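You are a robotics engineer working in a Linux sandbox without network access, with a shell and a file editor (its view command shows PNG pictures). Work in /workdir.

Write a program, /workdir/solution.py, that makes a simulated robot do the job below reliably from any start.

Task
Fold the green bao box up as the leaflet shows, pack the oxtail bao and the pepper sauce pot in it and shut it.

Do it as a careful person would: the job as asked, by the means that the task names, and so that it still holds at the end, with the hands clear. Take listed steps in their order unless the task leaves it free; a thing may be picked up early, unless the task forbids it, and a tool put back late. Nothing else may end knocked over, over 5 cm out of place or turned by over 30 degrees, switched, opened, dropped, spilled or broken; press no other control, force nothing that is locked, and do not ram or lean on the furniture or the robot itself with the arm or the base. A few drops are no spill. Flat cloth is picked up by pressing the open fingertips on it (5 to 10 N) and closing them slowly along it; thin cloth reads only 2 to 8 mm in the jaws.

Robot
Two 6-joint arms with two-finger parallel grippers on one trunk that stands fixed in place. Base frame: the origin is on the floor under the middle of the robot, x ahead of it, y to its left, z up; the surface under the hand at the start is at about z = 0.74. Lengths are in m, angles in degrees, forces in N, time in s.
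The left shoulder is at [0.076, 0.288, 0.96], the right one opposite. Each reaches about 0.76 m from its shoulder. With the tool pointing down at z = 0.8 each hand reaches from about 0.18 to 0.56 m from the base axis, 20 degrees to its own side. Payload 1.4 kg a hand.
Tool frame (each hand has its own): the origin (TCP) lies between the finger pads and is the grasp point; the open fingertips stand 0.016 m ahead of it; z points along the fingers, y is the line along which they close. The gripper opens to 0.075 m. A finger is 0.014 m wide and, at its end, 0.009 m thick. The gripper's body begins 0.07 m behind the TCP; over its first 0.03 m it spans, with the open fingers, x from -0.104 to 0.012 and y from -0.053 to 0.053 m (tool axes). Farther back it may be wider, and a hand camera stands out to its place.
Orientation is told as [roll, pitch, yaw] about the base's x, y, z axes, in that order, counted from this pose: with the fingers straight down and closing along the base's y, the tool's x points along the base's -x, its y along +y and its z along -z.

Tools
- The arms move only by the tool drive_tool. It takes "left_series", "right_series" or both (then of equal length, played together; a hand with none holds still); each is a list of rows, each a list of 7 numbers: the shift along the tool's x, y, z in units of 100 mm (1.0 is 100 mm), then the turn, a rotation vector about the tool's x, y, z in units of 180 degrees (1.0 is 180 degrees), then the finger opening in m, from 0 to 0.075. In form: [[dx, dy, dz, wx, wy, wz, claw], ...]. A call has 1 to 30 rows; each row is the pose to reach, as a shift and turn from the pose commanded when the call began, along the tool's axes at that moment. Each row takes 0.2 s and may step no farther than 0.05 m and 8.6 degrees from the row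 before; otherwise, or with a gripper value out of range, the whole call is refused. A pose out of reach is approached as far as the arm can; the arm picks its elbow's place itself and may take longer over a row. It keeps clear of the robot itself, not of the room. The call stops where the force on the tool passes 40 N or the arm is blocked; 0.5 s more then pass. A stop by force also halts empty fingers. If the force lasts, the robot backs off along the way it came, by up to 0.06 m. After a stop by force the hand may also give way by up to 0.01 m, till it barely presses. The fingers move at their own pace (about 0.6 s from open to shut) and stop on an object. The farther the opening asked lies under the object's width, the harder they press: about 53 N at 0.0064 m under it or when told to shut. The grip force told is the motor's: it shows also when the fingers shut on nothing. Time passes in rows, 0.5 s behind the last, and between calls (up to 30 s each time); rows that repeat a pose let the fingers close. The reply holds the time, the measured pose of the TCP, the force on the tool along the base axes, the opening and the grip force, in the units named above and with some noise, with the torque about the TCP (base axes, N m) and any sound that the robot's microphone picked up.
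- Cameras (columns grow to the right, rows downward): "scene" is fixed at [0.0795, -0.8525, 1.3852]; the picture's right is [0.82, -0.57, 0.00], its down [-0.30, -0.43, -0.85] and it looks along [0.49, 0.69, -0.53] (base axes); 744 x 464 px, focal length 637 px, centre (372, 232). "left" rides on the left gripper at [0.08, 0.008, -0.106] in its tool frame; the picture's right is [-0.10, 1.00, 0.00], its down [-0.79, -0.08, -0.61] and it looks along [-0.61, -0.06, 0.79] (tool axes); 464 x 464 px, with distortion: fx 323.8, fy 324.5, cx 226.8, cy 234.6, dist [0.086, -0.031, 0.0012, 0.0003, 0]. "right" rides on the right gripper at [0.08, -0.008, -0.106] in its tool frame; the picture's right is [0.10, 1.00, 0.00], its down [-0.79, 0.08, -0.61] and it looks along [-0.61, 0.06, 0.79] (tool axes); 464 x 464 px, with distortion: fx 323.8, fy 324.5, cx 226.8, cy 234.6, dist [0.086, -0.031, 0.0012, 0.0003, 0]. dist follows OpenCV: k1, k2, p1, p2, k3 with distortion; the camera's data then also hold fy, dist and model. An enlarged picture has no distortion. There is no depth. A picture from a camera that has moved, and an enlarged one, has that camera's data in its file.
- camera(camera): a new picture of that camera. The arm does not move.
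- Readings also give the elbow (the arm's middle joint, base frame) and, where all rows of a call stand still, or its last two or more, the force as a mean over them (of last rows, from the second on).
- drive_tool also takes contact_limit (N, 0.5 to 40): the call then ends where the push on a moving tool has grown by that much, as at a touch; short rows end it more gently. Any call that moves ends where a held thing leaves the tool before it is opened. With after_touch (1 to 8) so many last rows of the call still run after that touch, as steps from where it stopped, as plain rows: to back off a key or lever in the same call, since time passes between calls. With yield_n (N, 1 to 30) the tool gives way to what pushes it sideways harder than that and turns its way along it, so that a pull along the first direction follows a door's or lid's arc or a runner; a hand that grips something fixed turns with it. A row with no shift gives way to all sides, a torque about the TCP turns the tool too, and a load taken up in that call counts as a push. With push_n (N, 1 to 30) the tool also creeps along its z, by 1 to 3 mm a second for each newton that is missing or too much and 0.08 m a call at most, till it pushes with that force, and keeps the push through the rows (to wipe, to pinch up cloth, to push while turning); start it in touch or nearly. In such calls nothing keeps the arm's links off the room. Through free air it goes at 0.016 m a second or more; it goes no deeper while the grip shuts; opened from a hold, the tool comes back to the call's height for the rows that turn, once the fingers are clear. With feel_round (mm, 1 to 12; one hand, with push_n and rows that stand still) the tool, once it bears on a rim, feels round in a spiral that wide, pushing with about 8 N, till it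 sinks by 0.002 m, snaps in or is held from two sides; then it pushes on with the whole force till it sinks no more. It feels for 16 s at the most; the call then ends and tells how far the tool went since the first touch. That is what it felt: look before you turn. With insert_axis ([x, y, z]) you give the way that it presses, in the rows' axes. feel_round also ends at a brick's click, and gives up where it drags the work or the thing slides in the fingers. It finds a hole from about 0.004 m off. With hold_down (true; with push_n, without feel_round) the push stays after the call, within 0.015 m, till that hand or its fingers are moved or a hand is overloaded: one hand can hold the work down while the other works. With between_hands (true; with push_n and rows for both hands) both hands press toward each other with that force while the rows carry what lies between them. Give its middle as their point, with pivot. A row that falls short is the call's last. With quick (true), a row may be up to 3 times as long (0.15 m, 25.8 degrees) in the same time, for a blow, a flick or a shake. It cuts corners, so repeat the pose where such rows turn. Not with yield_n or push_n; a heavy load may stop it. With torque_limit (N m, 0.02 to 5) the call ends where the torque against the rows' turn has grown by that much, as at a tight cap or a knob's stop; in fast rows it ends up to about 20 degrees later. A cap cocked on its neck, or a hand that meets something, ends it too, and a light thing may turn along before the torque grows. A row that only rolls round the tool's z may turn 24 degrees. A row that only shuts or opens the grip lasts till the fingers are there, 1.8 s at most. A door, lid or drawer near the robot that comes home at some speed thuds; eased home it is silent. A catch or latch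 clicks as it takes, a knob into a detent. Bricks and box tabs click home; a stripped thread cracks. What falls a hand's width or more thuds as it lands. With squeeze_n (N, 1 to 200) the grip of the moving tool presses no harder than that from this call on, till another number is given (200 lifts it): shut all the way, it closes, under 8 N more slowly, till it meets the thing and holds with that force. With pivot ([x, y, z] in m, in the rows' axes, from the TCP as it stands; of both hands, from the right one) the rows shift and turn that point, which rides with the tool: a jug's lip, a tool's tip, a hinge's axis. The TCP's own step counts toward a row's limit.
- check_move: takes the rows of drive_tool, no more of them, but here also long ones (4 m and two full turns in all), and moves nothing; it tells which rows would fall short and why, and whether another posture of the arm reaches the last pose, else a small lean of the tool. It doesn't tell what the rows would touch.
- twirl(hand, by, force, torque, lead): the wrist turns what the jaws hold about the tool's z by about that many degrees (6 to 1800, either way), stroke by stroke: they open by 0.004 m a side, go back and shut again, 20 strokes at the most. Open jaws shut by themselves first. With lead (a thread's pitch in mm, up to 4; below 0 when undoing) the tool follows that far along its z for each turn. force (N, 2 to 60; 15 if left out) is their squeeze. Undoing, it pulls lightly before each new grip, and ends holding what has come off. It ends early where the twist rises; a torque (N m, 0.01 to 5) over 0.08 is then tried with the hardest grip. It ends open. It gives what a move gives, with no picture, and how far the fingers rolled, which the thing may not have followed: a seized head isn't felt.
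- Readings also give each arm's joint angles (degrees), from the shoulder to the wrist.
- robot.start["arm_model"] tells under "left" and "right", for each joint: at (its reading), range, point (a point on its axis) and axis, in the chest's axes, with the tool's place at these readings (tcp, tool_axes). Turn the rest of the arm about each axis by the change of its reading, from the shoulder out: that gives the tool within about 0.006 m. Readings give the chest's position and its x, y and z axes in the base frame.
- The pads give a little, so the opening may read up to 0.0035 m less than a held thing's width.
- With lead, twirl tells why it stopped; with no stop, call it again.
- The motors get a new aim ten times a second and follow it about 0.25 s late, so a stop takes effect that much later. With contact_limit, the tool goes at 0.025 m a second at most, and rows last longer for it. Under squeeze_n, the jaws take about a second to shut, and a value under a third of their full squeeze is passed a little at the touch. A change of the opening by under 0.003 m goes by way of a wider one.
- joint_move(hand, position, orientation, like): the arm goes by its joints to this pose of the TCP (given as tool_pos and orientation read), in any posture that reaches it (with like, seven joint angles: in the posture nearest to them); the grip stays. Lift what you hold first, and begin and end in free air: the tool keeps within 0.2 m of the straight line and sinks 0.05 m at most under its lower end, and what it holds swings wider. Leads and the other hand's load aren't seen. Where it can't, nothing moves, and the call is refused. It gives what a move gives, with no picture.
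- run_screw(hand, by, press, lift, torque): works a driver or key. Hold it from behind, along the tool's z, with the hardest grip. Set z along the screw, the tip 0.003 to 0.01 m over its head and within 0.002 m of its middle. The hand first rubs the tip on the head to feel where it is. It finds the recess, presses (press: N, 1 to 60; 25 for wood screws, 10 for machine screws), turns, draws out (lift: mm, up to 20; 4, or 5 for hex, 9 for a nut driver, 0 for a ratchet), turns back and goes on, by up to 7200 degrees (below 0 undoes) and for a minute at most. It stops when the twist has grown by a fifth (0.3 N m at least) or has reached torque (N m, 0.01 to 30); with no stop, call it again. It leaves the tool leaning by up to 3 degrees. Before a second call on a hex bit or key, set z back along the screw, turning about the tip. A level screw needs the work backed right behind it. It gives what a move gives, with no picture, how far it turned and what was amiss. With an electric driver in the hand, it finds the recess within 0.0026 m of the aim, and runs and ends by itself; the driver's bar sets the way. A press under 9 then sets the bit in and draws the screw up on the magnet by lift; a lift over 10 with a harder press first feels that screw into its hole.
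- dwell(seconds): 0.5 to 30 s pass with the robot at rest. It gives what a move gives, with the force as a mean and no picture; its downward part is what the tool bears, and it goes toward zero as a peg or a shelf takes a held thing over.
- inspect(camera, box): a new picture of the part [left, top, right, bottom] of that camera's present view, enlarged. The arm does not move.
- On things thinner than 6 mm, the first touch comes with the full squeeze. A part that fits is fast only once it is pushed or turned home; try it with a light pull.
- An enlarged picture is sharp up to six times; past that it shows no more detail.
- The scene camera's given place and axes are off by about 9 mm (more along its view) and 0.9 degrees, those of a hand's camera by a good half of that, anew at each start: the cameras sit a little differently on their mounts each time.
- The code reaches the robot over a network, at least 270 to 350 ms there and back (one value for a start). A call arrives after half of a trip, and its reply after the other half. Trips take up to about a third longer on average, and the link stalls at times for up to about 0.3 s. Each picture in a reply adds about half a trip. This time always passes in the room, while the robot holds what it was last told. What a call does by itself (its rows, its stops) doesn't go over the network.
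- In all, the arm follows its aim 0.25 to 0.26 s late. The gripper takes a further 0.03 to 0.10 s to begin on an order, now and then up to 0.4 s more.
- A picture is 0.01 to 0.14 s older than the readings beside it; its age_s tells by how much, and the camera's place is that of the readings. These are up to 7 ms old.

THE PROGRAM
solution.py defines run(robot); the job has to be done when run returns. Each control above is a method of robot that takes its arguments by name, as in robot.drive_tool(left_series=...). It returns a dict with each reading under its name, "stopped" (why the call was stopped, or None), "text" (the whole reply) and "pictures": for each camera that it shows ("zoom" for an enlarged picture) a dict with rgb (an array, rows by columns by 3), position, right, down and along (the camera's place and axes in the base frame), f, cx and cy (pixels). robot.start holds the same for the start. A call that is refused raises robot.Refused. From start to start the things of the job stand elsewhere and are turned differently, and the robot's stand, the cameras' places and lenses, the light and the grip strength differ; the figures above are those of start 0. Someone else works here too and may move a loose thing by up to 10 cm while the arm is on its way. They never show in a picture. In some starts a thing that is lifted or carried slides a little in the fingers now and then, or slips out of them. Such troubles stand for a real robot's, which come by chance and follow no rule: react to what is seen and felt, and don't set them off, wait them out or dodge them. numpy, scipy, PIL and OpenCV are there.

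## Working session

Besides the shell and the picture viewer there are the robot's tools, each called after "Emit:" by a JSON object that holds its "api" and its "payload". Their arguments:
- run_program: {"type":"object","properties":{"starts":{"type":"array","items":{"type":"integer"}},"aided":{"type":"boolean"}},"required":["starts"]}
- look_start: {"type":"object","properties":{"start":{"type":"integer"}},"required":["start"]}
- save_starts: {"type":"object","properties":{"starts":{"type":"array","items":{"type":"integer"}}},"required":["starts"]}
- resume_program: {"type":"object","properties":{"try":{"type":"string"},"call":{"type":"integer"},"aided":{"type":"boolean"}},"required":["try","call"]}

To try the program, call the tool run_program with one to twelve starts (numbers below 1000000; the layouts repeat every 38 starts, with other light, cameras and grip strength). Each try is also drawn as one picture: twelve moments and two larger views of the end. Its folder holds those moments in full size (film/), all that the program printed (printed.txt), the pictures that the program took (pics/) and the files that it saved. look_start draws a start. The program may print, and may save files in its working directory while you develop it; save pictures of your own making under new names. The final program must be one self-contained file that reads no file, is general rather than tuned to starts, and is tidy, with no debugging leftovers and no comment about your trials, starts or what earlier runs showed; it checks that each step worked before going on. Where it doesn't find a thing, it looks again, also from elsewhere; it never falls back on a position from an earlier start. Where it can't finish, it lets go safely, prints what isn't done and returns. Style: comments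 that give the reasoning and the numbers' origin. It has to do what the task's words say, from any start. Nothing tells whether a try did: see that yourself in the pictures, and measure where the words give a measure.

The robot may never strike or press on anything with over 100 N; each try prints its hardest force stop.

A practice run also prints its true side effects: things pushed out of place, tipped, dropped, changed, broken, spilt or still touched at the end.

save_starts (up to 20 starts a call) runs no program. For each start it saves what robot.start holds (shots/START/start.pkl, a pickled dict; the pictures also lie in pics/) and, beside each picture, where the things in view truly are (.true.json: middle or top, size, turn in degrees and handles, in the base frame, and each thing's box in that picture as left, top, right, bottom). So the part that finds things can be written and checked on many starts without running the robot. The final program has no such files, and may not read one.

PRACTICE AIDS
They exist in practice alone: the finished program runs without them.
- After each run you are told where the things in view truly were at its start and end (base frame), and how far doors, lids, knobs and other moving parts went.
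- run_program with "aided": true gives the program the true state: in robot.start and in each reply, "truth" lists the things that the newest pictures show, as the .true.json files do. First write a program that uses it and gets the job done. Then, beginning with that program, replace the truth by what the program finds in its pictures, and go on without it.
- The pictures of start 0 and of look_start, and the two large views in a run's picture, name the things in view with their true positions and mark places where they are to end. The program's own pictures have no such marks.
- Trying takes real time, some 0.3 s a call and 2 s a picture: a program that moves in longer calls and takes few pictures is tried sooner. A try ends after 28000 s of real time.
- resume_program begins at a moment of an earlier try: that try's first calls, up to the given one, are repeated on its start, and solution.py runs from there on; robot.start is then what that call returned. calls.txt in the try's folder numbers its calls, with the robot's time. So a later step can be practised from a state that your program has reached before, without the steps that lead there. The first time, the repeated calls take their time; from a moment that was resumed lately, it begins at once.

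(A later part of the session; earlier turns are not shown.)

```bash
cd /workdir; cat new/k_items.py; cat dev/faults.py; cat dev/faults.txt; cat dev/spy.py; cat mk.py
```

```text
# ---------------------------------------------------------------- the bao and the pot

class Item:
    """A thing to be packed. It is known by the oval at its top: half axes, height and the tint inside."""

    def __init__(self, name, arm, width, half_axes, height, tint, sure, parking, berth):
        self.name, self.arm, self.width = name, arm, width
        self.half_axes, self.height, self.tint = half_axes, height, np.array(tint, np.float32)
        self.round = half_axes[0] == half_axes[1]
        self.sure = sure                          # a share of the oval that nothing else on the table reaches
        self.parking = np.r_[parking, TABLE]      # clear of all that card and hands sweep
        self.berth = np.r_[berth, 0]              # its place in the box
        self.place = None
        self.missed = []                          # places at which a close look did not find it


def things_to_pack(rig):
    """The bao is known by its upper bun, the pot by the red disc on its lid."""
    return [Item("bao", rig.left, 0.053, (0.039, 0.023), 0.032, (0.7, 0.3, -1), 0.48, (0.40, 0.50), (0.004, 0.031)),
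            Item("sauce pot", rig.right, 0.050, (0.018, 0.018), 0.033, (1, -0.5, -0.5), 0.7,
                 (0.37, -0.41), (0.004, -0.046))]


def sight(view, item, middle, reach, doubt=0.8):
    """Look for an item round a point. Where it is expected, a share `doubt` of a sure sighting will do."""
    place, share = find_item(view, item, middle[:2] - reach, middle[:2] + reach)
    item.place = place if share > doubt * item.sure else None
    return item.place is not None


def views_of_side(rig, arm):
    """The scene camera's view and the hand's, with the hand in one place after another."""
    for y, yaw in ((0.36, 0), (0.3, -60), (0.16, 0), (0.36, 110)):
        yield rig.look_down()
        rig.swing({arm: lookout(arm, y, yaw)})
        yield rig.look(arm)


def look_for(rig, item):
    """Find an item on its hand's side of the table: the first sure sighting, or else the best of all."""
    middle, reach = np.array([0.43, item.arm.sign * 0.27]), np.array([0.34, 0.36])
    item.place, best = None, 0.75 * item.sure
    for view in views_of_side(rig, item.arm):
        place, share = find_item(view, item, middle - reach, middle + reach)
        share *= 0.8 ** sum(np.linalg.norm(place[:3, 3] - point) < 0.03 for point in item.missed)
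        if share > best:
            item.place, best = place, share
        if best > item.sure:
            break
    if item.place is None:
        raise Stopped(f"the {item.name} was not found")


def over(item, point, angles, height, grip=None):
    height += 0.03 * abs(np.sin(np.radians(angles[2])))       # a rolled hand has one finger lower
    return Aim(hand_at(item.arm, np.r_[point[:2], TABLE + height], angles), grip)


def eyeing(item, point, angles, height):
    """Drawn back along its fingers to a height, the hand has all of the item in its picture."""
    T = over(item, point, angles, 0.03).target
    return pose(None, T[:3, 2] / T[2, 2] * (height - 0.03)) @ T


def room(poses):
    """How far the hand stays off the trunk, which fills x under 0.16 up to 0.17 to each side."""
    P = np.vstack([apply(T, np.vstack(HAND)) for T in poses])
    return np.maximum(P[:, 0] - 0.16, np.abs(P[:, 1]) - 0.17).min()


def grasp_angles(rig, item, goal, ends, like=None):
    """The hand's angles at the item and at its goal: across the item, in reach, and leaning little.

    `ends` are the yaws that it may have at the goal, each with a roll if that matters there.
    Angles once chosen (`like`) are kept as far as possible.
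    """
    arm, point = item.arm, item.place[:3, 3]
    across = range(-90, 91, 30) if item.round else (-arm.sign * heading(item.place)) % 180 - np.array([0, 180])
    options = []
    for start in product(across, range(-42, 31, 12), (0, -12, 12, 18)):
        yaw, pitch, roll = start
        poses = [eyeing(item, point, start, 0.12), over(item, point, start, 0.01).target]
        clear = room(poses)
        cost = abs(pitch + 18) + roll ** 2 / 6 + (
            3000 * max(0.012 - clear, 0) if like is None else 2 * np.abs(np.subtract(start, like)).sum())
        if clear > -0.008:
            options += [(cost + 0.1 * abs(yaw - last), poses, start, (last, pitch, last_roll or roll))
                        for last, last_roll in ends]
    for _, poses, start, end in sorted(options, key=lambda option: option[0]):
        poses = poses + [over(item, goal, end, height).target for height in (0.1, 0.01)]
        if all(arm.margin(T) > 6 for T in poses) and rig.reaches(arm, poses):
            return start, end
    raise Stopped(f"the {item.name} is out of reach")


def check_held(item):
    if abs(item.arm.width - item.width) > 0.009:
        raise Stopped(f"the {item.name} is not in the fingers")


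def pick_up(rig, item, goal, ends):
    """Close in on an item, as long as it stays put, and lift it a little; gives the hand's angles at the goal."""
    arm, start, height = item.arm, None, 0.12
    for _ in range(7):
        point = item.place[:3, 3]
        start, end = grasp_angles(rig, item, goal, ends, start)
        rig.swing({arm: eyeing(item, point, start, height)})
        if not sight(rig.look(arm), item, point, 0.15):
            item.missed.append(point)
            raise Stopped("the item is no longer there")
        stayed = np.linalg.norm(item.place[:3, 3] - point) < 0.008
        if stayed and height < 0.06:
            break
        height = 0.055 if stayed and height < 0.1 else 0.08       # the bao is 0.042 high
    point = item.place[:3, 3]
    rig.move({arm: [over(item, point, start, 0.05), over(item, point, start, 0.010)]}, step=0.015, hold=1)
    rig.move({arm: over(item, point, start, 0.010, 0.0)}, hold=9, squeeze_n=10)      # both are soft and light
    check_held(item)
    rig.move({arm: over(item, point, start, 0.028)}, step=0.012, carrying=True)
    check_held(item)
    return end


def put_down(rig, item, point, angles, width, height=0.010):
    arm = item.arm
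    check_held(item)
    rig.move({arm: over(item, point, angles, height)}, step=0.012, hold=1, carrying=True)
    rig.move({arm: over(item, point, angles, height, width)}, hold=3, squeeze_n=FULL)
    rig.move({arm: over(item, point, angles, 0.11)})


def park(rig, item):
    """Carry an item, just over the table, out of the way of the folding."""
    arm = item.arm
    for _ in range(6):
        try:
            look_for(rig, item)
            if np.linalg.norm(item.place[:3, 3] - item.parking) > 0.025:
                angles = pick_up(rig, item, item.parking, [(60, None), (30, None), (0, None)])
                rig.move({arm: over(item, item.parking, angles, 0.028)}, step=0.02, carrying=True)
                put_down(rig, item, item.parking, angles, OPEN)
                rig.move({arm: eyeing(item, item.parking, angles, 0.11)}, hold=1)
                if not sight(rig.look(arm), item, item.parking, 0.06):
                    raise Stopped("the item is not where it was put")
            return home(rig, arm)
        except Stopped:
            retreat(rig)
    raise Failure(f"the {item.name} could not be moved out of the way")


def is_packed(rig, item):
    """Look into the box from the item's side."""
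    arm, berth = item.arm, apply(rig.box, item.berth)
    rig.settle({arm: over(item, berth, (90 - arm.sign * heading(rig.box), -5, -8), 0.14, OPEN)})
    there = sight(rig.look(arm), item, rig.box[:3, 3], 0.13, 1)
    home(rig, arm)
    return there and (np.abs(apply(inv(rig.box), item.place[:3, 3])[:2]) < (0.04, 0.068)).all()


def pack(rig, item):
    """Carry an item low up to the box, then over the side wall and down; the wrist leans off the lid."""
    arm = item.arm
    for _ in range(6):
        try:
            if item.place is None:
                look_for(rig, item)
            berth, edge = apply(rig.box, [item.berth, (-0.012, arm.sign * 0.2, 0)])
            angles = pick_up(rig, item, berth, [(90 - arm.sign * heading(rig.box), -9)])
            rig.move({arm: [over(item, edge, angles, 0.028), over(item, edge, angles, 0.098)]},
                     step=0.025, carrying=True)
            rig.settle({arm: over(item, berth, angles, 0.098)}, step=0.025, carrying=True)
            put_down(rig, item, berth, angles, item.width + 0.008, 0.012)
            if is_packed(rig, item):
                return
        except Stopped:
            retreat(rig)
        see(rig)
        if is_packed(rig, item):
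            return
        item.place = None
    raise Failure(f"the {item.name} is not packed")
def _take():
    for k in range(99):
        try: os.mkdir('/workdir/dev/lock/%d' % k); return k
        except FileExistsError: pass
_PLAN = [l.split() for l in open('/workdir/dev/faults.txt')]
_TODO = []
_begin = begin
def begin(robot):
    r = _begin(robot); _TODO.extend(_PLAN[_take() % len(_PLAN)]); S('FAULTS', *_TODO); return r
def once(name):
    if name in _TODO: _TODO.remove(name); S('FAULT', name); return True
_ABORT = [None]
_move = Rig.move
def _m(self, paths, **o):
    _move(self, paths, **o)
    if _ABORT[0]:
        names = []; f = sys._getframe(1)
        while f: names.append(f.f_code.co_name); f = f.f_back
        if _ABORT[0][0] in names and 'settle' not in names:
            _ABORT[0][1] -= 1
            if _ABORT[0][1] == 0:
                _ABORT[0] = None
                for a in self.arms: a.command, a.lost = a.read, True
                raise Stopped('provoked')
Rig.move = _m
def _wrap(name):
    inner = globals()[name]
    def wrapped(rig, *a, **k):
        for t in list(_TODO):
            p = t.split(':')
            if p[0] == 'abort' and p[1] == name: once(t); _ABORT[0] = [name, int(p[2])]; break
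        return inner(rig, *a, **k)
    wrapped.__name__ = name; globals()[name] = wrapped
for _n in ('shut_lid', 'fold_wing', 'fold_back_ear', 'fold_front_ear', 'raise_side', 'overfold_back', 'overfold_front', 'lock_side', 'fold_lid_flaps', 'raise_back', 'erect_back'): _wrap(_n)
_roll = roll_side
def roll_side(rig, arm):
    if once('crush:' + arm.side):
        keys = [(y - 0.016 * (k > 4), *rest) for k, (y, *rest) in enumerate(ROLL_PATH)][:-1]
        rig.settle({arm: rolling(rig, arm, *keys[:2])}); rig.move({arm: rolling(rig, arm, *keys[2:])}, step=0.012, hold=1)
        raise Stopped('provoked')
    _roll(rig, arm)
def shove(rig, name):
    for t in list(_TODO):
        p = t.split(':')
        if p[0] == 'shove' and p[1] == name and once(t):
            old, place, folds = rig.box, rig.place, dict(rig.folds); rig.place = lying(old[0, 3] + float(p[2]) / 1000, old[1, 3] + float(p[3]) / 1000, heading(old) + float(p[4]))
            slide(rig); home(rig); rig.box, rig.place = old, place
_fold_side = fold_side
def fold_side(rig, arm):
    if once('lean:' + arm.side):
        grip_front(rig, rig.right, 18); rig.move({rig.right: on_front_wall(rig, rig.right, 76, 0.0, 0, 8)}, hold=2); release_front(rig, rig.right, 79); home(rig); see(rig); rig.folds['front'] = 85
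    shove(rig, 'side' + arm.side); _fold_side(rig, arm)
_flf = fold_lid_flaps
def fold_lid_flaps(rig, arm): shove(rig, 'wing' + arm.side); _flf(rig, arm)
_shut = shut_lid
def shut_lid(rig):
    global ROOF_KEYS
    shove(rig, 'lid')
    if once('outside'):
        keep = ROOF_KEYS; ROOF_KEYS = [(l, min(t, 75), d) for l, t, d in keep]
        try: _shut(rig)
        finally: ROOF_KEYS = keep
    else: _shut(rig)
_put = put_down
def put_down(rig, item, point, angles, width, height=0.010):
    for t in list(_TODO):
        p = t.split(':')
        if p[0] == 'drop' and p[1] in item.name and height > 0.011 and once(t):
            at = apply(rig.box, [0, item.arm.sign * float(p[2]) / 1000, 0]); rig.move({item.arm: over(item, at, angles, 0.098)}, hold=2, step=0.025)
            rig.move({item.arm: over(item, at, angles, 0.098, 0.07)}, hold=4, squeeze_n=FULL); raise Stopped('provoked')
    _put(rig, item, point, angles, width, height)
crush:left abort:shut_lid:6
crush:right abort:fold_wing:2
lean:left abort:shut_lid:8
abort:fold_back_ear:2 abort:lock_side:4 outside
abort:raise_side:2 drop:bao:31 drop:pot:46
abort:raise_back:2 abort:fold_front_ear:2 drop:pot:200
abort:overfold_back:4 abort:erect_back:1 drop:bao:100
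abort:overfold_front:2 drop:pot:95 abort:fold_lid_flaps:3
import pickle, time, sys, os, glob
_LOG, _SUM = open('log.txt', 'w'), open('sum.txt', 'w')
_T0 = time.time()
def _fmt(a): return ' '.join(str(np.round(x, 4).tolist() if isinstance(x, np.ndarray) else round(float(x), 3) if isinstance(x, (float, np.floating)) else x) for x in a)
def L(*a): print(_fmt(a), file=_LOG, flush=True)
def S(*a): L('==', *a); print('#%d' % _SPY[0].n, _fmt(a), file=_SUM, flush=True)
_SPY = [None]; USE_TRUTH = set(); KEEP = True
def _name(n):
    n = n.replace('green bao box', '').strip(); n = {'front wall': 'front', 'back wall': 'back'}.get(n, n)
    for a, b in ((' outer wall', ' outer'), (' inner wall', ' inner'), (' wall top', ' top'), (' lid wing', ' wing')): n = n.replace(a, b)
    return 'tuck' if 'tuck' in n else n
def _truth(r): return {_name(t['name']): t for t in r.get('truth', [])}
_REF = {'': ('centre', (0, 0)), 'front': ('pivot', (-56, 0)), 'back': ('pivot', (56, 0)), 'left outer': ('pivot', (0, 90.7)), 'right outer': ('pivot', (0, -90.7))}
def _true_box(t):
    A = np.array([p for n, (k, p) in _REF.items() if n in t]) / 1000; B = np.array([t[n][k][:2] for n, (k, p) in _REF.items() if n in t])
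    if len(A) < 3: return lying(*t['']['centre'][:2], t['']['yaw'] + 90) if '' in t else None
    a, b = A - A.mean(0), B - B.mean(0); h = np.degrees(np.arctan2((a[:, 0] * b[:, 1] - a[:, 1] * b[:, 0]).sum(), (a * b).sum()))
    return lying(*(B.mean(0) - rz(h)[:2, :2] @ A.mean(0)), h)
def short(n): return ''.join(w[0] for w in n.split()) if n not in ('lid', 'tuck', 'back', 'front') else n
def angles(f, old=None): return ' '.join('%s=%.0f' % (short(n), f[n]) for n in CREASES if n in f and abs(f[n] - (old or {}).get(n, 0)) > 1.9)
def xyh(T): return '(%.0f,%.0f,%.1f)' % (T[0, 3] * 1000, T[1, 3] * 1000, heading(T))
_STD = set(['stopped', 'stops so far', 'text', 'time', 'chest position', 'chest axes', 'truth', 'pictures'] + [s + k for s in ('left', 'right') for k in ('_tool_pos', '_orientation', '_force', '_mean force', '_wrist_torque', '_grip_width', '_finger_force', '_joint angles', '_elbow', " joints allow a turn about the tool's z of")])
def _where():
    f = sys._getframe(2); out = []
    while f:
        if f.f_code.co_name not in ('play', 'move', 'settle', 'swing', 'call', '<module>', 'run', 'attempt', 'repeat', '<lambda>', 'wrapped'): out.append('%s:%d' % (f.f_code.co_name, f.f_lineno))
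        f = f.f_back
    return out[0]
class Spy:
    def __init__(self, robot):
        self.r = robot; self.start = robot.start; self.Refused = robot.Refused; self.n = 0; self.known = {}; self.when = {}; self.rig = None
        self.step = ''; self.gauge = np.eye(4); self.shown = {}; self.tb = None; self.shown_box = np.eye(4); self.time = 0; self.spots = {}; self.take(robot.start); _SPY[0] = self
    def take(self, r):
        t = _truth(r); self.known.update(t); self.when.update({n: self.n for n in t}); self.time = r.get('time', self.time)
        b = _true_box(t)
        if b is not None: self.tb = b
        for n, th in t.items():
            if n in ('oxtail bao', 'pepper sauce pot'):
                now = np.r_[th['centre'], th['tilt'] / 1000]
                if n not in self.spots or np.abs(now - self.spots[n]).max() > 0.006: L('      ', n, th['centre'], th['yaw'], th['tilt']); self.spots[n] = now
    def folds(self): return {n: t['now'] for n, t in self.known.items() if 'now' in t and n in CREASES}
    def __getattr__(self, name):
        def call(**kw):
            r = getattr(self.r, name)(**kw); self.n += 1; self.take(r)
            extra = {k: v for k, v in r.items() if k not in _STD}
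            if name == 'check_move': L('#%d' % self.n, 'check', r['text'][:150])
            if name == 'drive_tool':
                out = []
                for a in self.rig.arms:
                    if a.side + '_series' in kw:
                        a.update(r); B = self.gauge @ self.tb if self.tb is not None else self.rig.box if self.rig.box is not None else np.eye(4)
                        out += [a.side[0].upper(), np.round(apply(inv(B) @ a.pose, [0, 0, TIP]) * 1000).astype(int), 'F', np.round(B[:3, :3].T @ r[a.side + '_force']).astype(int), 'w%.1f' % (a.width * 1000)]
                f = self.folds(); out.append(angles(f, self.shown)); self.shown.update({n: v for n, v in f.items() if abs(v - self.shown.get(n, 0)) > 1.9})
                if self.tb is not None and (np.array(gap(self.tb, self.shown_box)) > (0.0015, 0.8)).any(): out.append('box' + xyh(self.tb)); self.shown_box = self.tb
                if '' in _truth(r) and self.known['']['tilt'] > 1: out.append('TILT %d' % self.known['']['tilt'])
                L('#%d' % self.n, _where(), *out)
                if extra or r['stopped']: S('   ', _where(), r['stopped'], str(extra)[:200])
            return r
        return call
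def png(name, view): cv2.imwrite('s_%03d_%s.png' % (_SPY[0].n, name), np.clip(view.rgb, 0, 255).astype(np.uint8)[..., ::-1])
_View = View.__init__
def _init(self, picture, camera, hulls=(), play=0.005): _View(self, picture, camera, hulls, play); self.raw = (picture, hulls)
View.__init__ = _init
def packed(v):
    p = dict(v.raw[0]); p['rgb'] = cv2.imencode('.png', np.ascontiguousarray(p['rgb']))[1]
    return p, v.camera, v.raw[1], v.play
_track = track
def track(views, box, seen, expected):
    spy = _SPY[0]; aided = spy.tb is not None
    d = dict(views=[packed(v) for v in views], box=box, seen=dict(seen), expected=dict(expected), step=getattr(spy, 'step', ''))
    if aided:
        fresh = {n: t for n, t in spy.known.items() if spy.when[n] > spy.n - len(views)}; tb = _true_box(fresh)
        tb = spy.gauge @ (spy.tb if tb is None else tb); tf = {**expected, **spy.folds()}
        d.update(true_box=tb, true_folds=tf, fresh=list(fresh))
    t0 = time.process_time(); got = _track(views, box, seen, expected); t0 = time.process_time() - t0; d['got'] = got
    if KEEP: pickle.dump(d, open('see_%03d.pkl' % spy.n, 'wb'))
    if 'box' in USE_TRUTH: got = tb, tf, 1.0
    note = ''
    if aided and 'box' not in USE_TRUTH:
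        e = gap(got[0], tb); bad = ' '.join('%s:%.0f' % (short(n), tf[n]) for n in CREASES if n in fresh and abs(tf[n] - got[1][n]) > 3.5)
        note = '| err %.1f %.1f' % (e[0] * 1000, e[1]) + (' TRUE ' + bad if bad else '')
    S('  see', xyh(got[0]), angles(got[1], seen), 'q%.0f' % (got[2] * 100), note, *(['%.0fs' % t0] if t0 > 6 else []))
    return got
_find_item = find_item
def find_item(view, item, low, high):
    spy = _SPY[0]; got = _find_item(view, item, low, high); name = 'oxtail bao' if item.name == 'bao' else 'pepper sauce pot'; true = None
    if spy.when.get(name) == spy.n: t = spy.known[name]; true = spy.gauge @ pose(rz(t['yaw']), t['centre'][:2] + [TABLE])
    if KEEP: pickle.dump(dict(view=packed(view), item=item.name, low=low, high=high, true=true, z=spy.known.get(name, {}).get('centre')), open('item_%03d.pkl' % spy.n, 'wb'))
    (S if true is None or got[1] < item.sure + 0.05 or gap(true, got[0])[0] > 0.009 else L)('  item', item.name, xyh(got[0]), got[1], 'true', xyh(true) if true is not None else None)
    if 'items' in USE_TRUTH: return (true, 1.0) if true is not None else (got[0], 0.0)
    return got
_survey = survey
def survey(rig, earlier=()):
    r = _survey(rig, earlier); spy = _SPY[0]
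    if spy.tb is not None: spy.gauge = rig.box @ inv(spy.tb)
    S('survey', len(r[-1][1]), xyh(rig.box), 'true', xyh(spy.tb) if spy.tb is not None else '', 'scene fix', np.round(gap(rig.scene_fix @ rig.box, rig.box), 3))
    return r
_find_blank = find_blank
def find_blank(view, turns):
    r = _find_blank(view, turns); (S if r[1] < 0.8 else L)('   find_blank', xyh(r[0]), r[1]); return r
_ls = least_squares
def least_squares(f, x0, **kw):
    r = _ls(f, x0, **kw)
    if len(x0) > 50:
        e = r.fun[len(x0):]; L('   calib n', len(e), 'rms', np.sqrt(np.mean(e ** 2)), 'max', np.abs(e).max(), 'prior', np.abs(r.fun[:len(x0)]).max(), 'nfev', r.nfev)
        if len(e) > 100 and kw['loss'] == 'cauchy': S('   calib med', np.median(np.abs(e)) * 1.48, 'over 6:', int((np.abs(e) > 6).sum()), 'max', np.abs(e).max(), 'prior', np.abs(r.fun[:len(x0)]).max())
    return r
_fit_camera = fit_camera
def fit_camera(view, box):
    c = view.camera; n = _fit_camera(view, box); L('   fit_camera', n, np.round(gap(c, view.camera), 3)); return n
def checkpoint(rig):
    spy = _SPY[0]
    pickle.dump(dict(arms=[a.__dict__ for a in rig.arms], rig={k: getattr(rig, k) for k in ('scene_fix', 'scene_known', 'box', 'place', 'folds', 'seen', 'locked')}, n=spy.n, time=spy.time, gauge=spy.gauge, known=spy.known, stage=spy.stage, items=[i.place for i in spy.items]), open('state_%03d.pkl' % spy.n, 'wb'))
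_attempt = attempt
def attempt(rig, step, *arguments):
    spy = _SPY[0]; checkpoint(rig); spy.step = step.__name__ + ' ' + ' '.join(a.side for a in arguments if hasattr(a, 'side')); S(spy.step, 't=%.0f real=%.0f' % (spy.time, time.time() - _T0))
    _attempt(rig, step, *arguments)
_retreat = retreat
def retreat(rig, tries=3):
    S('  RETREAT', repr(sys.exc_info()[1])[:120]); _retreat(rig, tries)
_repeat = repeat; MAX_TRIES = 9
def repeat(rig, what, done, step, *arguments, tries=4): _repeat(rig, what, done, step, *arguments, tries=min(tries, MAX_TRIES))
def begin(robot):
    spy = Spy(robot)
    if robot.start.get('time', 0) > 0:
        folder = '/workdir/runs/' + open('/workdir/dev/resume.txt').read().split()[0]
        d = min((pickle.load(open(f, 'rb')) for f in glob.glob(folder + '/state_*.pkl')), key=lambda d: abs(d['time'] - robot.start['time']))
        spy.start = pickle.load(open(folder + '/start.pkl', 'rb')); rig = Rig(spy); spy.n = d['n']; spy.gauge = d['gauge']; spy.known = {**d['known'], **spy.known}; spy.when = dict.fromkeys(spy.known, 0)
        rig.__dict__.update(d['rig']); spy.items = things_to_pack(rig); spy.stage = d['stage']
        for i, p in zip(spy.items, d['items']): i.place = p
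        for a, own in zip(rig.arms, d['arms']):
            a.__dict__.update(own); old = a.read; a.update(robot.start)
            if gap(old, a.read)[0] > 0.004: a.command = a.read @ inv(old) @ a.command; a.lost = True
        spy.rig = rig; S('resumed', d['n'], d['time'], robot.start['time']); see(rig)
    else:
        spy.rig = rig = Rig(spy); spy.items = things_to_pack(rig); spy.stage = 0
    pickle.dump({k: v for k, v in spy.start.items()}, open('start.pkl', 'wb'))
    return spy, rig
LAST_STAGE = 99
def run(robot):
    spy, rig = begin(robot)
    try:
        for spy.stage in range(spy.stage, min(len(STAGES), LAST_STAGE + 1)):
            checkpoint(rig); S('STAGE', STAGES[spy.stage][0]); STAGES[spy.stage][1](rig, spy.items)
        S('DONE', 't=%.0f real=%.0f cpu=%.0f' % (spy.time, time.time() - _T0, time.process_time()))
    except (Failure, robot.Refused) as e:
        S('FAILED', repr(e), 't=%.0f real=%.0f' % (spy.time, time.time() - _T0))
        try: retreat(rig)
        except Failure as e: S('retreat failed', e)
    except Exception:
        import traceback; S('CRASH', ' | '.join('%s:%d' % (f.name, f.lineno) for f in traceback.extract_tb(sys.exc_info()[2])), repr(sys.exc_info()[1]))
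"""mk.py [dev extra.py ...]: new/?_*.py (+ dev files) -> solution.py"""
import sys, glob
parts=[open(f).read().strip() for f in sorted(glob.glob('/workdir/new/?_*.py'))]+[open(f'/workdir/dev/{n}.py').read().strip() for n in sys.argv[1:]]
src='\n\n\n'.join(parts)+'\n'
compile(src,'solution.py','exec'); open('/workdir/solution.py','w').write(src); print(src.count('\n'),'lines')
```

```bash
cd /workdir; cat new/g_track.py; cat sum.sh lg.sh ed.py
```

```text
# ---------------------------------------------------------------- following the box in pictures
# A state is the box's x, y (mm) and heading, then the creases' angles. The 5 mm strip on top of a side
# wall is too narrow to be seen by itself, so its angle counts with the inner wall's.

FREE = [name for name in CREASES if not name.endswith("top")]
SLOT = {name: 3 + number for number, name in enumerate(FREE)}
SCANS = [{"back": range(0, 101, 7)}, {"front": range(0, 101, 7)},
         {"lid": (-15, 0, 15, 30, 45, 60, 72, 83, 94), "tuck": (0, 45, 70, 95)}]
for side_ in SIDES:
    SCANS += [{side_ + " outer": range(0, 91, 18), side_ + " inner": (0, 30, 70, 112, 150, 180)}]
    SCANS += [{side_ + part: range(0, 113, 8)} for part in (" back ear", " front ear", " wing")]


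def to_state(box, folds):
    return np.array([*box[:2, 3] * 1000, heading(box)] + [
        folds[name] + (folds[name[:-5] + "top"] if name.endswith("inner") else 0) for name in FREE])


def from_state(state):
    folds = dict(zip(FREE, state[3:]))
    for side in SIDES:
        outer = np.clip(folds[side + " outer"], -2, 91)
        curl = min(folds[side + " inner"], 180 if outer > 70 else 130)      # only the tabs hold it right round
        top = np.interp(curl, (0, 30, 112, 180), (0, 6, 39, 87))       # its share, as the wall comes to rest
        folds.update({side + " outer": outer, side + " top": top, side + " inner": curl - top})
        for ear in (side + " back ear", side + " front ear"):
            if outer > 25:         # the ears are then shut in
                folds[ear] = np.clip(folds[ear], 75 + outer / 6, 105 - outer / 6)
    return lying(*state[:2] / 1000, state[2]), folds


class Shape:
    """The card in a state: its panels' frames and its rims, in the base frame."""

    def __init__(self, state):
        box, folds = from_state(state)
        self.frames = box @ np.array(list(panel_frames(folds).values()))
        turns, shifts = self.frames[RIMS.panel, :3, :3], self.frames[RIMS.panel, :3, 3]
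        self.point = np.einsum("nij,nj->ni", turns, RIMS.point) + shifts
        self.along, self.normal = np.einsum("nij,nj->ni", turns, RIMS.along), turns[:, :, 2]
        # A cut edge always shows, a crease only as far as it is bent.
        self.shows = np.r_[1, np.clip(np.abs([folds[name] for name in CREASES]) / 90, 0, 0.6)][RIMS.crease]

    def facing(self, eye):
        """The rims of the faces that are turned to an eye."""
        return self.point + CARD / 2 * np.sign(((eye - self.point) * self.normal).sum(1))[:, None] * self.normal

    def in_sight(self, eye):
        """Which rim points no panel hides from an eye."""
        flat = (np.vstack([self.point, eye]) - self.frames[:, None, :3, 3]) @ self.frames[:, :3, :3]
        panel, rim = np.nonzero(flat[:, :-1, 2] * np.sign(flat[:, -1:, 2]) < -0.001)
        point, eye = flat[panel, rim], flat[panel, -1]
        pierced = point + (eye - point) * point[:, 2:] / (point[:, 2:] - eye[:, 2:])
        return np.bincount(rim[panel_at(pierced) == panel], minlength=len(self.point)) == 0


class Evidence:
    """What a view says of a shape: where there is card, and where there are edges of each direction."""

    def __init__(self, view, box):
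        self.view, self.eye, self.told = view, view.camera[:3, 3], view.camera
        self.mm = 1000 * np.linalg.norm(self.eye - box[:3, 3]) / view.f[0]       # a pixel's size at the box
        self.card = cv2.resize(np.where(view.blocked, 0, 2 * view.card - 1).astype(np.float32),
                               None, fx=0.5, fy=0.5, interpolation=cv2.INTER_AREA)
        self.logs = cv2.GaussianBlur(np.log(view.rgb + 15), (0, 0), 0.7)
        down, right = np.gradient(self.logs, axis=(0, 1))
        slopes = [np.linalg.norm(right * np.cos(a) + down * np.sin(a), axis=2) for a in np.arange(8) * np.pi / 8]
        self.edges = []
        for k in range(8):       # grain and shadows change by under 0.04 a pixel
            edge = np.clip((slopes[k] - 1.2 * slopes[k - 4] - 0.03) / 0.08, 0, 1) * ~view.blocked
            self.edges.append(cv2.GaussianBlur(cv2.dilate(edge, np.ones((5, 5))), (0, 0), 1.5))
        self.edges = np.array(self.edges)

    def rims(self, shape):
        """Of the rim points that this view shows: their numbers, pixels, normals and weights in mm."""
        uv = self.view.pixels(shape.point)
        normals, length = image_normals(uv, self.view.pixels(shape.point + shape.along))
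        shown = shape.in_sight(self.eye) & (sample(self.view.blocked, uv[None], 1.0)[0] == 0) & (shape.shows > 0.1)
        weight = np.minimum(length * self.mm, 8) * shape.shows
        return np.flatnonzero(shown), uv[shown], normals[shown], weight[shown]

    def area(self, shape, green=1.0):
        """The mm2 of green that a shape covers, at the given worth, less the mm2 of all else."""
        def cells(frame, outline):
            return ((self.view.pixels(apply(frame, outline)) - 0.5) * 8).astype(np.int32)

        mask = np.zeros(self.card.shape, np.uint8)
        for frame, (*_, outline) in zip(shape.frames, PANELS.values()):
            cv2.fillPoly(mask, [cells(frame, outline)], 1, shift=4)
        lid = shape.frames[NAMES.index("lid")]
        if apply(inv(lid), self.eye)[2] < 0:       # its outside is printed in other colours
            cv2.fillPoly(mask, [cells(lid, PANELS["lid"][3])], 0, shift=4)
        return np.minimum(self.card[mask > 0], green).sum() * (2 * self.mm) ** 2

    def score(self, shape):
        """In mm of rim: an edge that is there gains 0.7, one that is not loses 0.3.

        Green counts for little, since a glossy table mirrors the card.
        """
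        shown, uv, normals, weight = self.rims(shape)
        a, b = cKDTree(uv).query_pairs(6, output_type="ndarray").T       # rims on one line share its edge
        along = np.abs((normals[a, ::-1] * [1, -1] * (uv[b] - uv[a])).sum(1)) * self.mm
        twins = (np.abs((normals[a] * normals[b]).sum(1)) > 0.9) & (along < (weight / shape.shows[shown])[a] / 2)
        weight = weight / (1 + np.bincount(np.r_[a[twins], b[twins]], minlength=len(uv)))
        direction = np.round(np.arctan2(normals[:, 1], normals[:, 0]) * 8 / np.pi).astype(int) % 8
        column, row = np.round(uv).astype(int).T
        return weight @ (self.edges[direction, row, column] - 0.3) + self.area(shape, 0.15) / 10


def refine(evidence, state, reaches=(7, 4, 2.5)):
    """Gauss-Newton from the rims to the nearest edges; each camera may turn within its play.

    Gives the state and the share of the visible rim that lies on an edge.
    """
    spread = np.r_[5, 5, 3, [8] * len(FREE), np.repeat([e.view.play for e in evidence], 3)]
    x = first = np.r_[state, np.zeros(3 * len(evidence))]
    count = len(state)

    def pixels(x):
        shape = Shape(x[:count])
        return [e.view.pixels(shape.facing(e.eye), e.told @ pose(rot(turn)))
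                for e, turn in zip(evidence, x[count:].reshape(-1, 3))]

    for reach in reaches:
        now, shape, rows = pixels(x), Shape(x[:count]), []
        nudged = [pixels(x + step) for step in np.diag(spread / 50)]
        for k, e in enumerate(evidence):
            shown, _, normals, weight = e.rims(shape)
            if len(shown):
                uv = now[k][shown]
                offset, step = find_edges(e.view, uv, normals, reach, lambda line: np.linalg.norm(
                    sample(e.logs, line + normals[:, None]) - sample(e.logs, line - normals[:, None]), axis=2))
                slopes = np.array([((other[k][shown] - uv) * normals).sum(1) * 50 for other in nudged]).T
                rows.append(np.c_[slopes, offset, weight, np.clip((step - 0.06) / 0.15, 0, 1)])
        if not rows:
            return state, 0.0
        rows = np.vstack(rows)
        J, (offset, weight, strength), change = rows[:, :-3], rows[:, -3:].T, np.zeros(len(x))
        for _ in range(6):       # 10 mm of rim count as one measurement, good to a pixel
            w = weight / 10 * strength / (1 + ((offset - J @ change) / (reach / 3)) ** 2)
            change = np.linalg.solve((J.T * w) @ J + np.eye(len(x)), (J.T * w) @ offset - (x - first) / spread)
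        x = x + change * spread
    for e, turn in zip(evidence, x[count:].reshape(-1, 3)):
        e.view.camera = e.told @ pose(rot(turn))
    return x[:count], np.average(strength * (np.abs(offset - J @ change) < 1.5), weights=weight)


def track(views, box, seen, expected):
    """The box's pose and creases that explain the views best, and how well they do (0 to 1)."""
    evidence = [Evidence(view, box) for view in views]
    guesses = np.array([to_state(box, expected), to_state(box, seen)])

    def score(state):       # a crease leaves both of its guesses only for good reasons
        shape, off = Shape(state), np.abs(state - guesses)[:, 3:]
        doubt = np.minimum(np.minimum(off[0], off[1] + 3), 30 + 0.2 * off[0]).sum()
        return sum(e.score(shape) for e in evidence) - 1.5 * doubt

    def overlap(state):     # coarse, but it leads to a box that has been moved far
        return sum(e.area(Shape(state)) for e in evidence)

    def climb(state, slots, sizes, score=score):
        best = score(state)
        for size in sizes:
            for _ in range(8):
                before = best
                for step in np.eye(len(state))[slots] * np.r_[1, 1, 0.5, [1] * len(FREE)] * size:
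                    for trial in (state + step, state - step):
                        value = score(trial)
                        if value > best:
                            best, state = value, trial
                            break
                if best == before:
                    break
        return state

    starts = [*guesses, *(climb(guess, [0, 1, 2], (40, 15, 6), overlap) for guess in guesses)]
    state = max((climb(start, [0, 1, 2], (12, 4)) for start in starts), key=score)
    for _ in range(3):
        before = state
        for scan in SCANS:
            slots = [SLOT[name] for name in scan]
            trials = np.tile(state, (np.prod([len(angles) for angles in scan.values()]), 1))
            trials[:, slots] = list(product(*scan.values()))
            state = max([climb(start, slots, (4,)) for start in (state, max(trials, key=score))], key=score)
        state, quality = refine(evidence, climb(state, [0, 1, 2], (4,)))
        if np.abs(state - before).max() < 10:
            break
    return *from_state(state), quality


def see(rig):
    """Fit the box's pose and creases to fresh pictures from the scene camera and the hands that are free."""
    free = [arm for arm in rig.arms if is_home(arm)]
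    frames = panel_frames(rig.folds)
    points = apply(rig.box, np.vstack([apply(frames[name], PANELS[name][3]) for name in NAMES]))
    views = [rig.look(arm, 0.003) for arm in free]
    if rig.scene_known:        # as told, it is centimetres off at the table and would only mislead
        views.append(rig.look_down(points))
    box, folds, quality = track(views, rig.box, rig.seen, rig.folds)
    if quality < 0.6 or gap(box, rig.box)[0] > 0.04:       # a good fit has 0.7 to 0.95 of its rim on edges
        for arm in free:
            rig.settle({arm: pose(None, 0.07 * UP) @ beside(arm)})
            views.append(rig.look(arm))
            home(rig, arm)
        if rig.scene_known:
            views.append(rig.look_down())
        box, folds, quality = track(views, box, rig.seen, rig.folds)
        if quality < 0.4:
            raise Failure("the box was not recognised")
    strayed = (np.array(gap(box, rig.box)) > (0.02, 7)).any()
    rig.box, rig.folds, rig.seen = box, folds, dict(folds)
    if strayed and len(free) < 2:
        raise Stopped("the box has moved under the hand that holds it")
#!/bin/bash
# sum.sh [run number] [grep -v pattern]: the summaries of a batch
cd /workdir; N=${1:-$(ls runs | tail -1 | cut -d_ -f1)}
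for R in runs/${N}_*; do echo "#### $R"; grep -v "${2:-^$}" $R/sum.txt | cut -c1-${W:-170}; done
#!/bin/bash
# lg.sh run_start from to
awk -v a=$2 -v b=$3 '{ if (match($0,/^#[0-9]+/)) n=substr($0,2,RLENGTH-1)+0; if (n>=a && n<=b) print }' /workdir/runs/$1/log.txt | grep -v "fit_camera\| check \|calib" | sed -E 's/, /,/g; s/:[0-9]+ / /' | cut -c1-${W:-170}
def sub(f,a,b):
    import glob
    f=glob.glob('/workdir/new/'+f+'_*.py')[0] if len(f)==1 else '/workdir/'+f
    s=open(f).read(); assert s.count(a)==1,(f,a,s.count(a)); open(f,'w').write(s.replace(a,b))
def between(f,a,b,new):
    import glob
    f=glob.glob('/workdir/new/'+f+'_*.py')[0] if len(f)==1 else '/workdir/'+f
    s=open(f).read(); i=s.index(a); j=s.index(b,i+1) if b else len(s); open(f,'w').write(s[:i]+new+s[j:])
```

```bash
cd /workdir; ls runs | tail -9; cat runs/086_start85/sum.txt | cut -c1-170 | head -60
```

```text
085_start76
086_start42
086_start79
086_start80
086_start81
086_start82
086_start83
086_start85
086_start86
#0 FAULTS abort:overfold_back:4 abort:erect_back:1 drop:bao:100
#0 STAGE get ready
#44    calib med 1.943 over 6: 4 max 19.354 prior 2.276
#44 survey 19 (386,118,-9.1) true (392,109,-11.0) scene fix [0.034, 1.6]
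#45   item bao (261,-36,132.0) 0.331 true (505,379,-7.1)
#53   item bao (510,380,164.0) 0.501 true (505,379,-7.1)
#56   item bao (508,380,160.0) 0.501 true (505,379,-7.1)
#90   see (383,115,-9.0) rbe=-2 q87 | err 3.7 0.6
#90 drag  t=156 real=231
#101   see (355,119,3.1)  q83 | err 5.1 0.5
#101 drag  t=188 real=288
#111   see (367,26,12.6)  q88 | err 0.2 0.5
#111 drag  t=214 real=334
#122   see (363,16,11.3)  q86 | err 0.1 0.4
#122 drag  t=244 real=391
#133   see (361,14,10.5)  q87 | err 0.4 0.7
#133 drag  t=274 real=443
#144   see (359,12,10.2)  q82 | err 0.3 0.4
#144 drag  t=306 real=509
#153   see (364,13,11.4)  q85 | err 0.4 0.5
#153 drag  t=332 real=548
#164   see (357,13,9.6)  q87 | err 0.4 0.3
#164 drag  t=364 real=605
#175   see (359,13,10.2)  q86 | err 0.3 0.3 6s
#175 FAILED Failure('the box could not be moved to where the hands reach it') t=394 real=665
#175   RETREAT Failure('the box could not be moved to where the hands reach it')
```

```bash
cd /workdir; cat t_drag.py; cat runs/086_start85/printed.txt | tail -12 | cut -c1-250
```

```text
import glob,re,numpy as np
def rz(h): c,s=np.cos(np.radians(h)),np.sin(np.radians(h)); return np.array([[c,-s],[s,c]])
for f in sorted(glob.glob('runs/08[3-9]*/log.txt')):
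    box=None; cur=None; out=[]
    def flush():
        if cur and len(cur)>2:
            s=''
            for k in (0,1):
                b0,p0,_=cur[1][0],cur[1][1+k][0],0
                rows=[c for c in cur[1:] if c[1+k][0][2]<5]
                b1,p1=rows[-1][0],rows[-1][1+k][0]
                w=lambda b,p: b[:2]+rz(b[2])@p[:2]
                fing=w(b1,p1)-w(b0,p0); card=w(b1,p0)-w(b0,p0); n=np.linalg.norm(fing)
                if n>18: s+='%s%.0f:%.2f/%.0f '%('LR'[k],n,card@fing/n/n,rows[1][1+k][1][2] if len(rows)>1 else -1)
            out.append(s+'(%d)'%(len(rows)-1))
    for line in open(f):
        if line.startswith('== ') and 'see' in line[:10]: flush(); cur=None
        if line.startswith('== drag'): cur=[]
        m=re.search(r'box\((-?\d+),(-?\d+),(-?[\d.]+)\)',line)
        if m: box=np.array([float(x) for x in m.groups()])
        if cur is not None and line.startswith('#'):
            v=re.findall(r'[LR] \[(.*?)\] F \[(.*?)\]',line)
            if len(v)==2: cur.append([box]+[[np.array(eval(x),float) for x in p] for p in v])
    print(f[5:-8],' | '.join(out))
```

```bash
cd /workdir; W=200 ./lg.sh 086_start85 90 145; python3 t_drag.py | cut -c1-200
```

```text
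#91 _m L [19,190,10] F [-2,-1,1] w0.1 R [-1,-209,12] F [-1,-1,0] w0.1 
#92 _m L [19,189,-3] F [-1,0,10] w0.1 R [-2,-210,-4] F [-1,-2,9] w0.1 
#93 _m L [-12,191,-1] F [4,0,8] w0.1 R [28,-206,-4] F [-4,0,5] w0.1  box(365,117,6.3)
#94 _m L [-4,192,0] F [-3,-1,6] w0.1 R [17,-209,-4] F [4,3,7] w0.1  box(365,116,4.1)
#95 _m L [-15,191,-1] F [4,0,9] w0.1 R [35,-208,-3] F [-3,0,4] w0.1  box(361,118,8.2)
#96 _m L [11,194,1] F [-3,-1,4] w0.1 R [19,-212,-4] F [4,1,8] w0.1  box(364,117,0.6)
#97 _m L [14,196,101] F [0,0,-2] w0.1 R [19,-209,102] F [0,0,-1] w0.1 
#98 _m L [36,95,170] F [-1,0,0] w74.8 R [19,-345,171] F [0,1,0] w75.3 
==   see (355,119,3.1)  q83 | err 5.1 0.5
== drag  t=188 real=288
#102 _m L [20,202,10] F [0,-1,0] w0.0 R [-27,-210,11] F [0,0,1] w0.0 
#103 _m L [20,201,-2] F [-1,0,9] w0.0 R [-29,-212,-3] F [-1,1,9] w0.0 
#104 _m L [11,168,-1] F [1,5,9] w0.0 R [-8,-234,-6] F [-2,7,6] w0.0  box(370,19,10.2)
#105 _m L [11,169,-1] F [0,2,8] w0.0 R [-4,-242,-6] F [-2,5,5] w0.0 
#106 _m L [12,169,-1] F [-1,4,7] w0.0 R [1,-249,-6] F [-8,4,7] w0.0 
#107 _m L [14,168,101] F [0,1,-2] w0.0 R [0,-249,101] F [0,-1,-2] w0.0 
#108 _m L [65,186,169] F [-1,0,0] w74.6 R [-27,-245,170] F [1,1,-1] w74.9 
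==   see (367,26,12.6)  q88 | err 0.2 0.5
== drag  t=214 real=334
#112 _m L [22,204,12] F [1,0,1] w0.0 R [-23,-206,10] F [1,0,0] w0.0 
#113 _m L [21,207,-2] F [0,0,10] w0.0 R [-27,-206,-4] F [0,0,6] w0.0 
#114 _m L [22,200,-1] F [1,4,5] w0.0 R [-10,-219,-4] F [-3,1,5] w0.0  box(379,9,12.4)
#115 _m L [23,204,-1] F [0,-1,8] w0.0 R [-20,-212,-4] F [3,-1,5] w0.0  box(375,9,11.4)
#116 _m L [20,201,-1] F [0,2,7] w0.0 R [8,-216,-3] F [-2,0,1] w0.0  box(379,9,12.1)
#117 _m L [23,205,-1] F [-1,0,6] w0.0 R [-18,-214,-4] F [4,0,7] w0.0  box(366,8,8.9)
#118 _m L [21,203,100] F [0,0,-2] w0.0 R [-17,-214,101] F [0,-1,-2] w0.0 
#119 _m L [64,195,169] F [0,0,-1] w74.9 R [-18,-237,172] F [-1,1,-1] w75.1 
==   see (363,16,11.3)  q86 | err 0.1 0.4
== drag  t=244 real=391
#123 _m L [25,206,13] F [1,-1,0] w0.0 R [-25,-205,11] F [0,0,0] w0.1 
#124 _m L [22,207,-1] F [1,0,8] w0.0 R [-26,-205,-4] F [0,0,6] w0.1 
#125 _m L [22,205,-1] F [-2,1,8] w0.0 R [3,-212,-4] F [-4,0,4] w0.1  box(374,8,10.8)
#126 _m L [21,205,-1] F [-2,2,6] w0.0 R [-9,-209,-4] F [4,0,7] w0.1  box(371,8,9.8)
#127 _m L [22,205,-1] F [-1,1,7] w0.0 R [18,-213,-4] F [-3,1,2] w0.1  box(375,8,11.1)
#128 _m L [23,205,-1] F [0,1,5] w0.0 R [-9,-211,-4] F [5,-1,9] w0.1  box(364,7,8.3)
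#129 _m L [19,203,100] F [0,0,-2] w0.0 R [-7,-211,101] F [-1,-1,-1] w0.1 
#130 _m L [64,197,169] F [-1,0,-1] w74.8 R [-11,-235,171] F [-1,1,0] w75.1 
==   see (361,14,10.5)  q87 | err 0.4 0.7
== drag  t=274 real=443
#134 _m L [21,205,11] F [0,-1,0] w0.2 R [-24,-205,13] F [0,0,1] w0.0 
#135 _m L [20,205,-1] F [0,0,8] w0.2 R [-27,-208,-4] F [-2,0,8] w0.0 
#136 _m L [22,205,-1] F [-1,2,5] w0.2 R [6,-211,-4] F [-3,0,4] w0.0  box(373,7,10.5)
#137 _m L [21,205,-1] F [-2,1,5] w0.2 R [-4,-211,-4] F [4,-1,6] w0.0  box(369,6,9.5)
#138 _m L [21,206,-1] F [-1,1,8] w0.2 R [21,-211,-4] F [-3,0,4] w0.0  box(374,7,10.4)
#139 _m L [21,203,-1] F [1,0,6] w0.2 R [-2,-212,-4] F [6,0,8] w0.0  box(363,5,7.9)
#140 _m L [21,203,101] F [1,0,-1] w0.2 R [-4,-211,100] F [0,0,-2] w0.0 
#141 _m L [65,200,171] F [-1,0,-1] w74.6 R [-8,-234,170] F [-1,0,0] w75.1 
==   see (359,12,10.2)  q82 | err 0.3 0.4
== drag  t=306 real=509
#145 _m L [24,205,12] F [1,1,0] w0.0 R [-28,-205,9] F [-1,1,0] w0.1 
083_start38 L113:0.84/7 R131:0.81/9 (3) | L98:0.64/8 R45:0.67/8 (1)
083_start40 
083_start41 L170:0.85/8 R19:1.28/8 (2) | L120:0.73/7 R118:0.69/8 (4) | L139:0.72/6 R164:0.63/6 (4) | L19:0.68/6 R44:0.59/7 (1) | L121:0.58/8 (4) | L23:0.78/8 R21:0.91/7 (2) | L28:0.56/8 (4) | L23:0.82
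083_start43 L167:0.75/6 R153:0.75/6 (2) | L124:0.75/7 R55:0.74/8 (1)
083_start45 R169:0.88/8 (2) | R26:0.61/7 (1) | L102:0.70/8 R44:0.68/9 (1)
083_start46 L199:0.82/6 R161:0.84/9 (2) | L130:0.72/8 R90:0.84/9 (1) | L124:0.80/6 R112:0.81/9 (2) | L136:0.70/9 R136:0.71/6 (3) | L21:0.62/5 R23:0.62/9 (1) | L102:0.64/9 R43:0.70/9 (1)
083_start49 L130:0.73/8 R101:0.74/7 (1) | L89:0.61/8 R38:0.65/9 (1)
083_start50 L87:0.87/7 R109:0.75/7 (1) | (1) | L85:0.68/8 R29:0.85/10 (3)
084_start39 L89:0.74/7 R116:0.69/6 (2) | L99:0.67/7 R33:0.71/8 (1)
084_start42 L137:0.74/9 R57:0.72/6 (1) | L84:0.67/6 R40:0.65/8 (1)
084_start44 L108:0.83/8 R122:0.74/7 (2) | L138:0.71/6 R138:0.73/7 (2) | L112:0.70/8 R46:0.67/6 (2)
084_start47 L109:0.77/8 R53:0.68/5 (2) | L136:0.71/9 R140:0.72/5 (3) | L114:0.69/7 R50:0.65/6 (1)
084_start51 L207:0.91/8 R168:0.92/9 (2) | L110:0.71/8 R126:0.85/8 (2) | L142:0.72/8 R137:0.74/7 (2) | L107:0.70/3 R49:0.63/7 (1)
084_start55 L245:0.76/6 R213:0.90/10 (4) | L156:0.69/10 R71:0.78/8 (2) | L162:0.76/8 R161:0.75/7 (4) | R31:0.55/8 (2) | L109:0.64/8 R36:0.75/7 (2)
084_start78 L272:0.84/6 R223:0.83/5 (4) | L23:0.59/7 R27:0.62/7 (1) | L105:0.64/6 R44:0.66/8 (1) | L18:0.61/7 (1)
084_start84 L200:0.82/5 R169:0.82/6 (3) | L127:0.53/6 R87:0.86/8 (4) | L154:0.70/7 R89:0.78/9 (1) | L145:0.73/8 R149:0.72/8 (4) | L22:0.58/7 R33:0.61/6 (1) | L102:0.65/7 R39:0.74/8 (2)
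085_start42 L140:0.74/8 R55:0.73/8 (1)
085_start48 L101:0.72/8 R83:0.75/9 (1) | L98:0.61/6 R46:0.65/8 (1) | L20:0.61/7 (1)
085_start52 L27:0.77/10 R64:0.75/8 (2) | L98:0.64/8 R48:0.65/8 (1)
085_start53 L135:0.77/6 R111:0.80/7 (3) | L104:0.68/8 R40:0.69/6 (1)
085_start54 L58:0.79/8 R149:0.81/8 (1) | L106:0.70/9 R40:0.71/8 (1)
085_start56 L122:0.79/5 R83:0.92/10 (1) | L98:0.56/8 R23:0.65/9 (2) | L19:0.38/9 (2)
085_start57 L121:0.74/9 R49:0.70/5 (2) | L94:0.65/8 R35:0.74/7 (2)
085_start76 L110:0.85/7 R129:0.80/8 (1) | L84:0.63/5 R36:0.70/10 (1)
086_start42 L141:0.73/8 R56:0.70/7 (1) | L91:0.65/6 R41:0.68/9 (1) | L100:0.68/8 R65:0.65/7 (3)
086_start79 L178:0.82/8 R20:1.27/10 (2) | L117:0.68/6 R118:0.85/9 (2) | L143:0.73/7 R144:0.72/7 (2) | L20:0.60/6 R26:0.58/7 (1) | L99:0.62/7 R36:0.76/8 (2) | L65:0.69/9 R52:0.63/7 (1)
086_start80 L143:0.73/7 R57:0.71/6 (1) | L88:0.66/7 R42:0.72/9 (2)
086_start81 L169:0.76/7 R152:0.76/5 (2) | L26:0.64/10 R48:0.68/5 (2) | L70:0.63/6 R27:0.68/9 (1) | L96:0.71/7 R62:0.65/8 (1)
086_start82 L105:0.78/8 R129:0.70/8 (1) | L136:0.73/10 R143:0.72/6 (3) | L106:0.62/7 R36:0.66/6 (1) | L23:0.60/5 (1)
086_start83 R171:0.84/8 (2) | L101:0.56/8 R34:0.64/10 (1) | L28:0.54/10 (1)
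086_start85 L76:0.88/8 R35:0.41/5 (4) | L134:0.76/9 R152:0.70/6 (3) | (4) | (4) | R23:-0.10/4 (4) | R38:0.19/2 (2) | (4) | R32:0.16/4 (4)
086_start86 L100:0.78/7 R78:0.83/7 (2) | L93:0.64/12 R42:0.66/9 (1) | L39:0.64/8 R43:0.67/9 (1)
```

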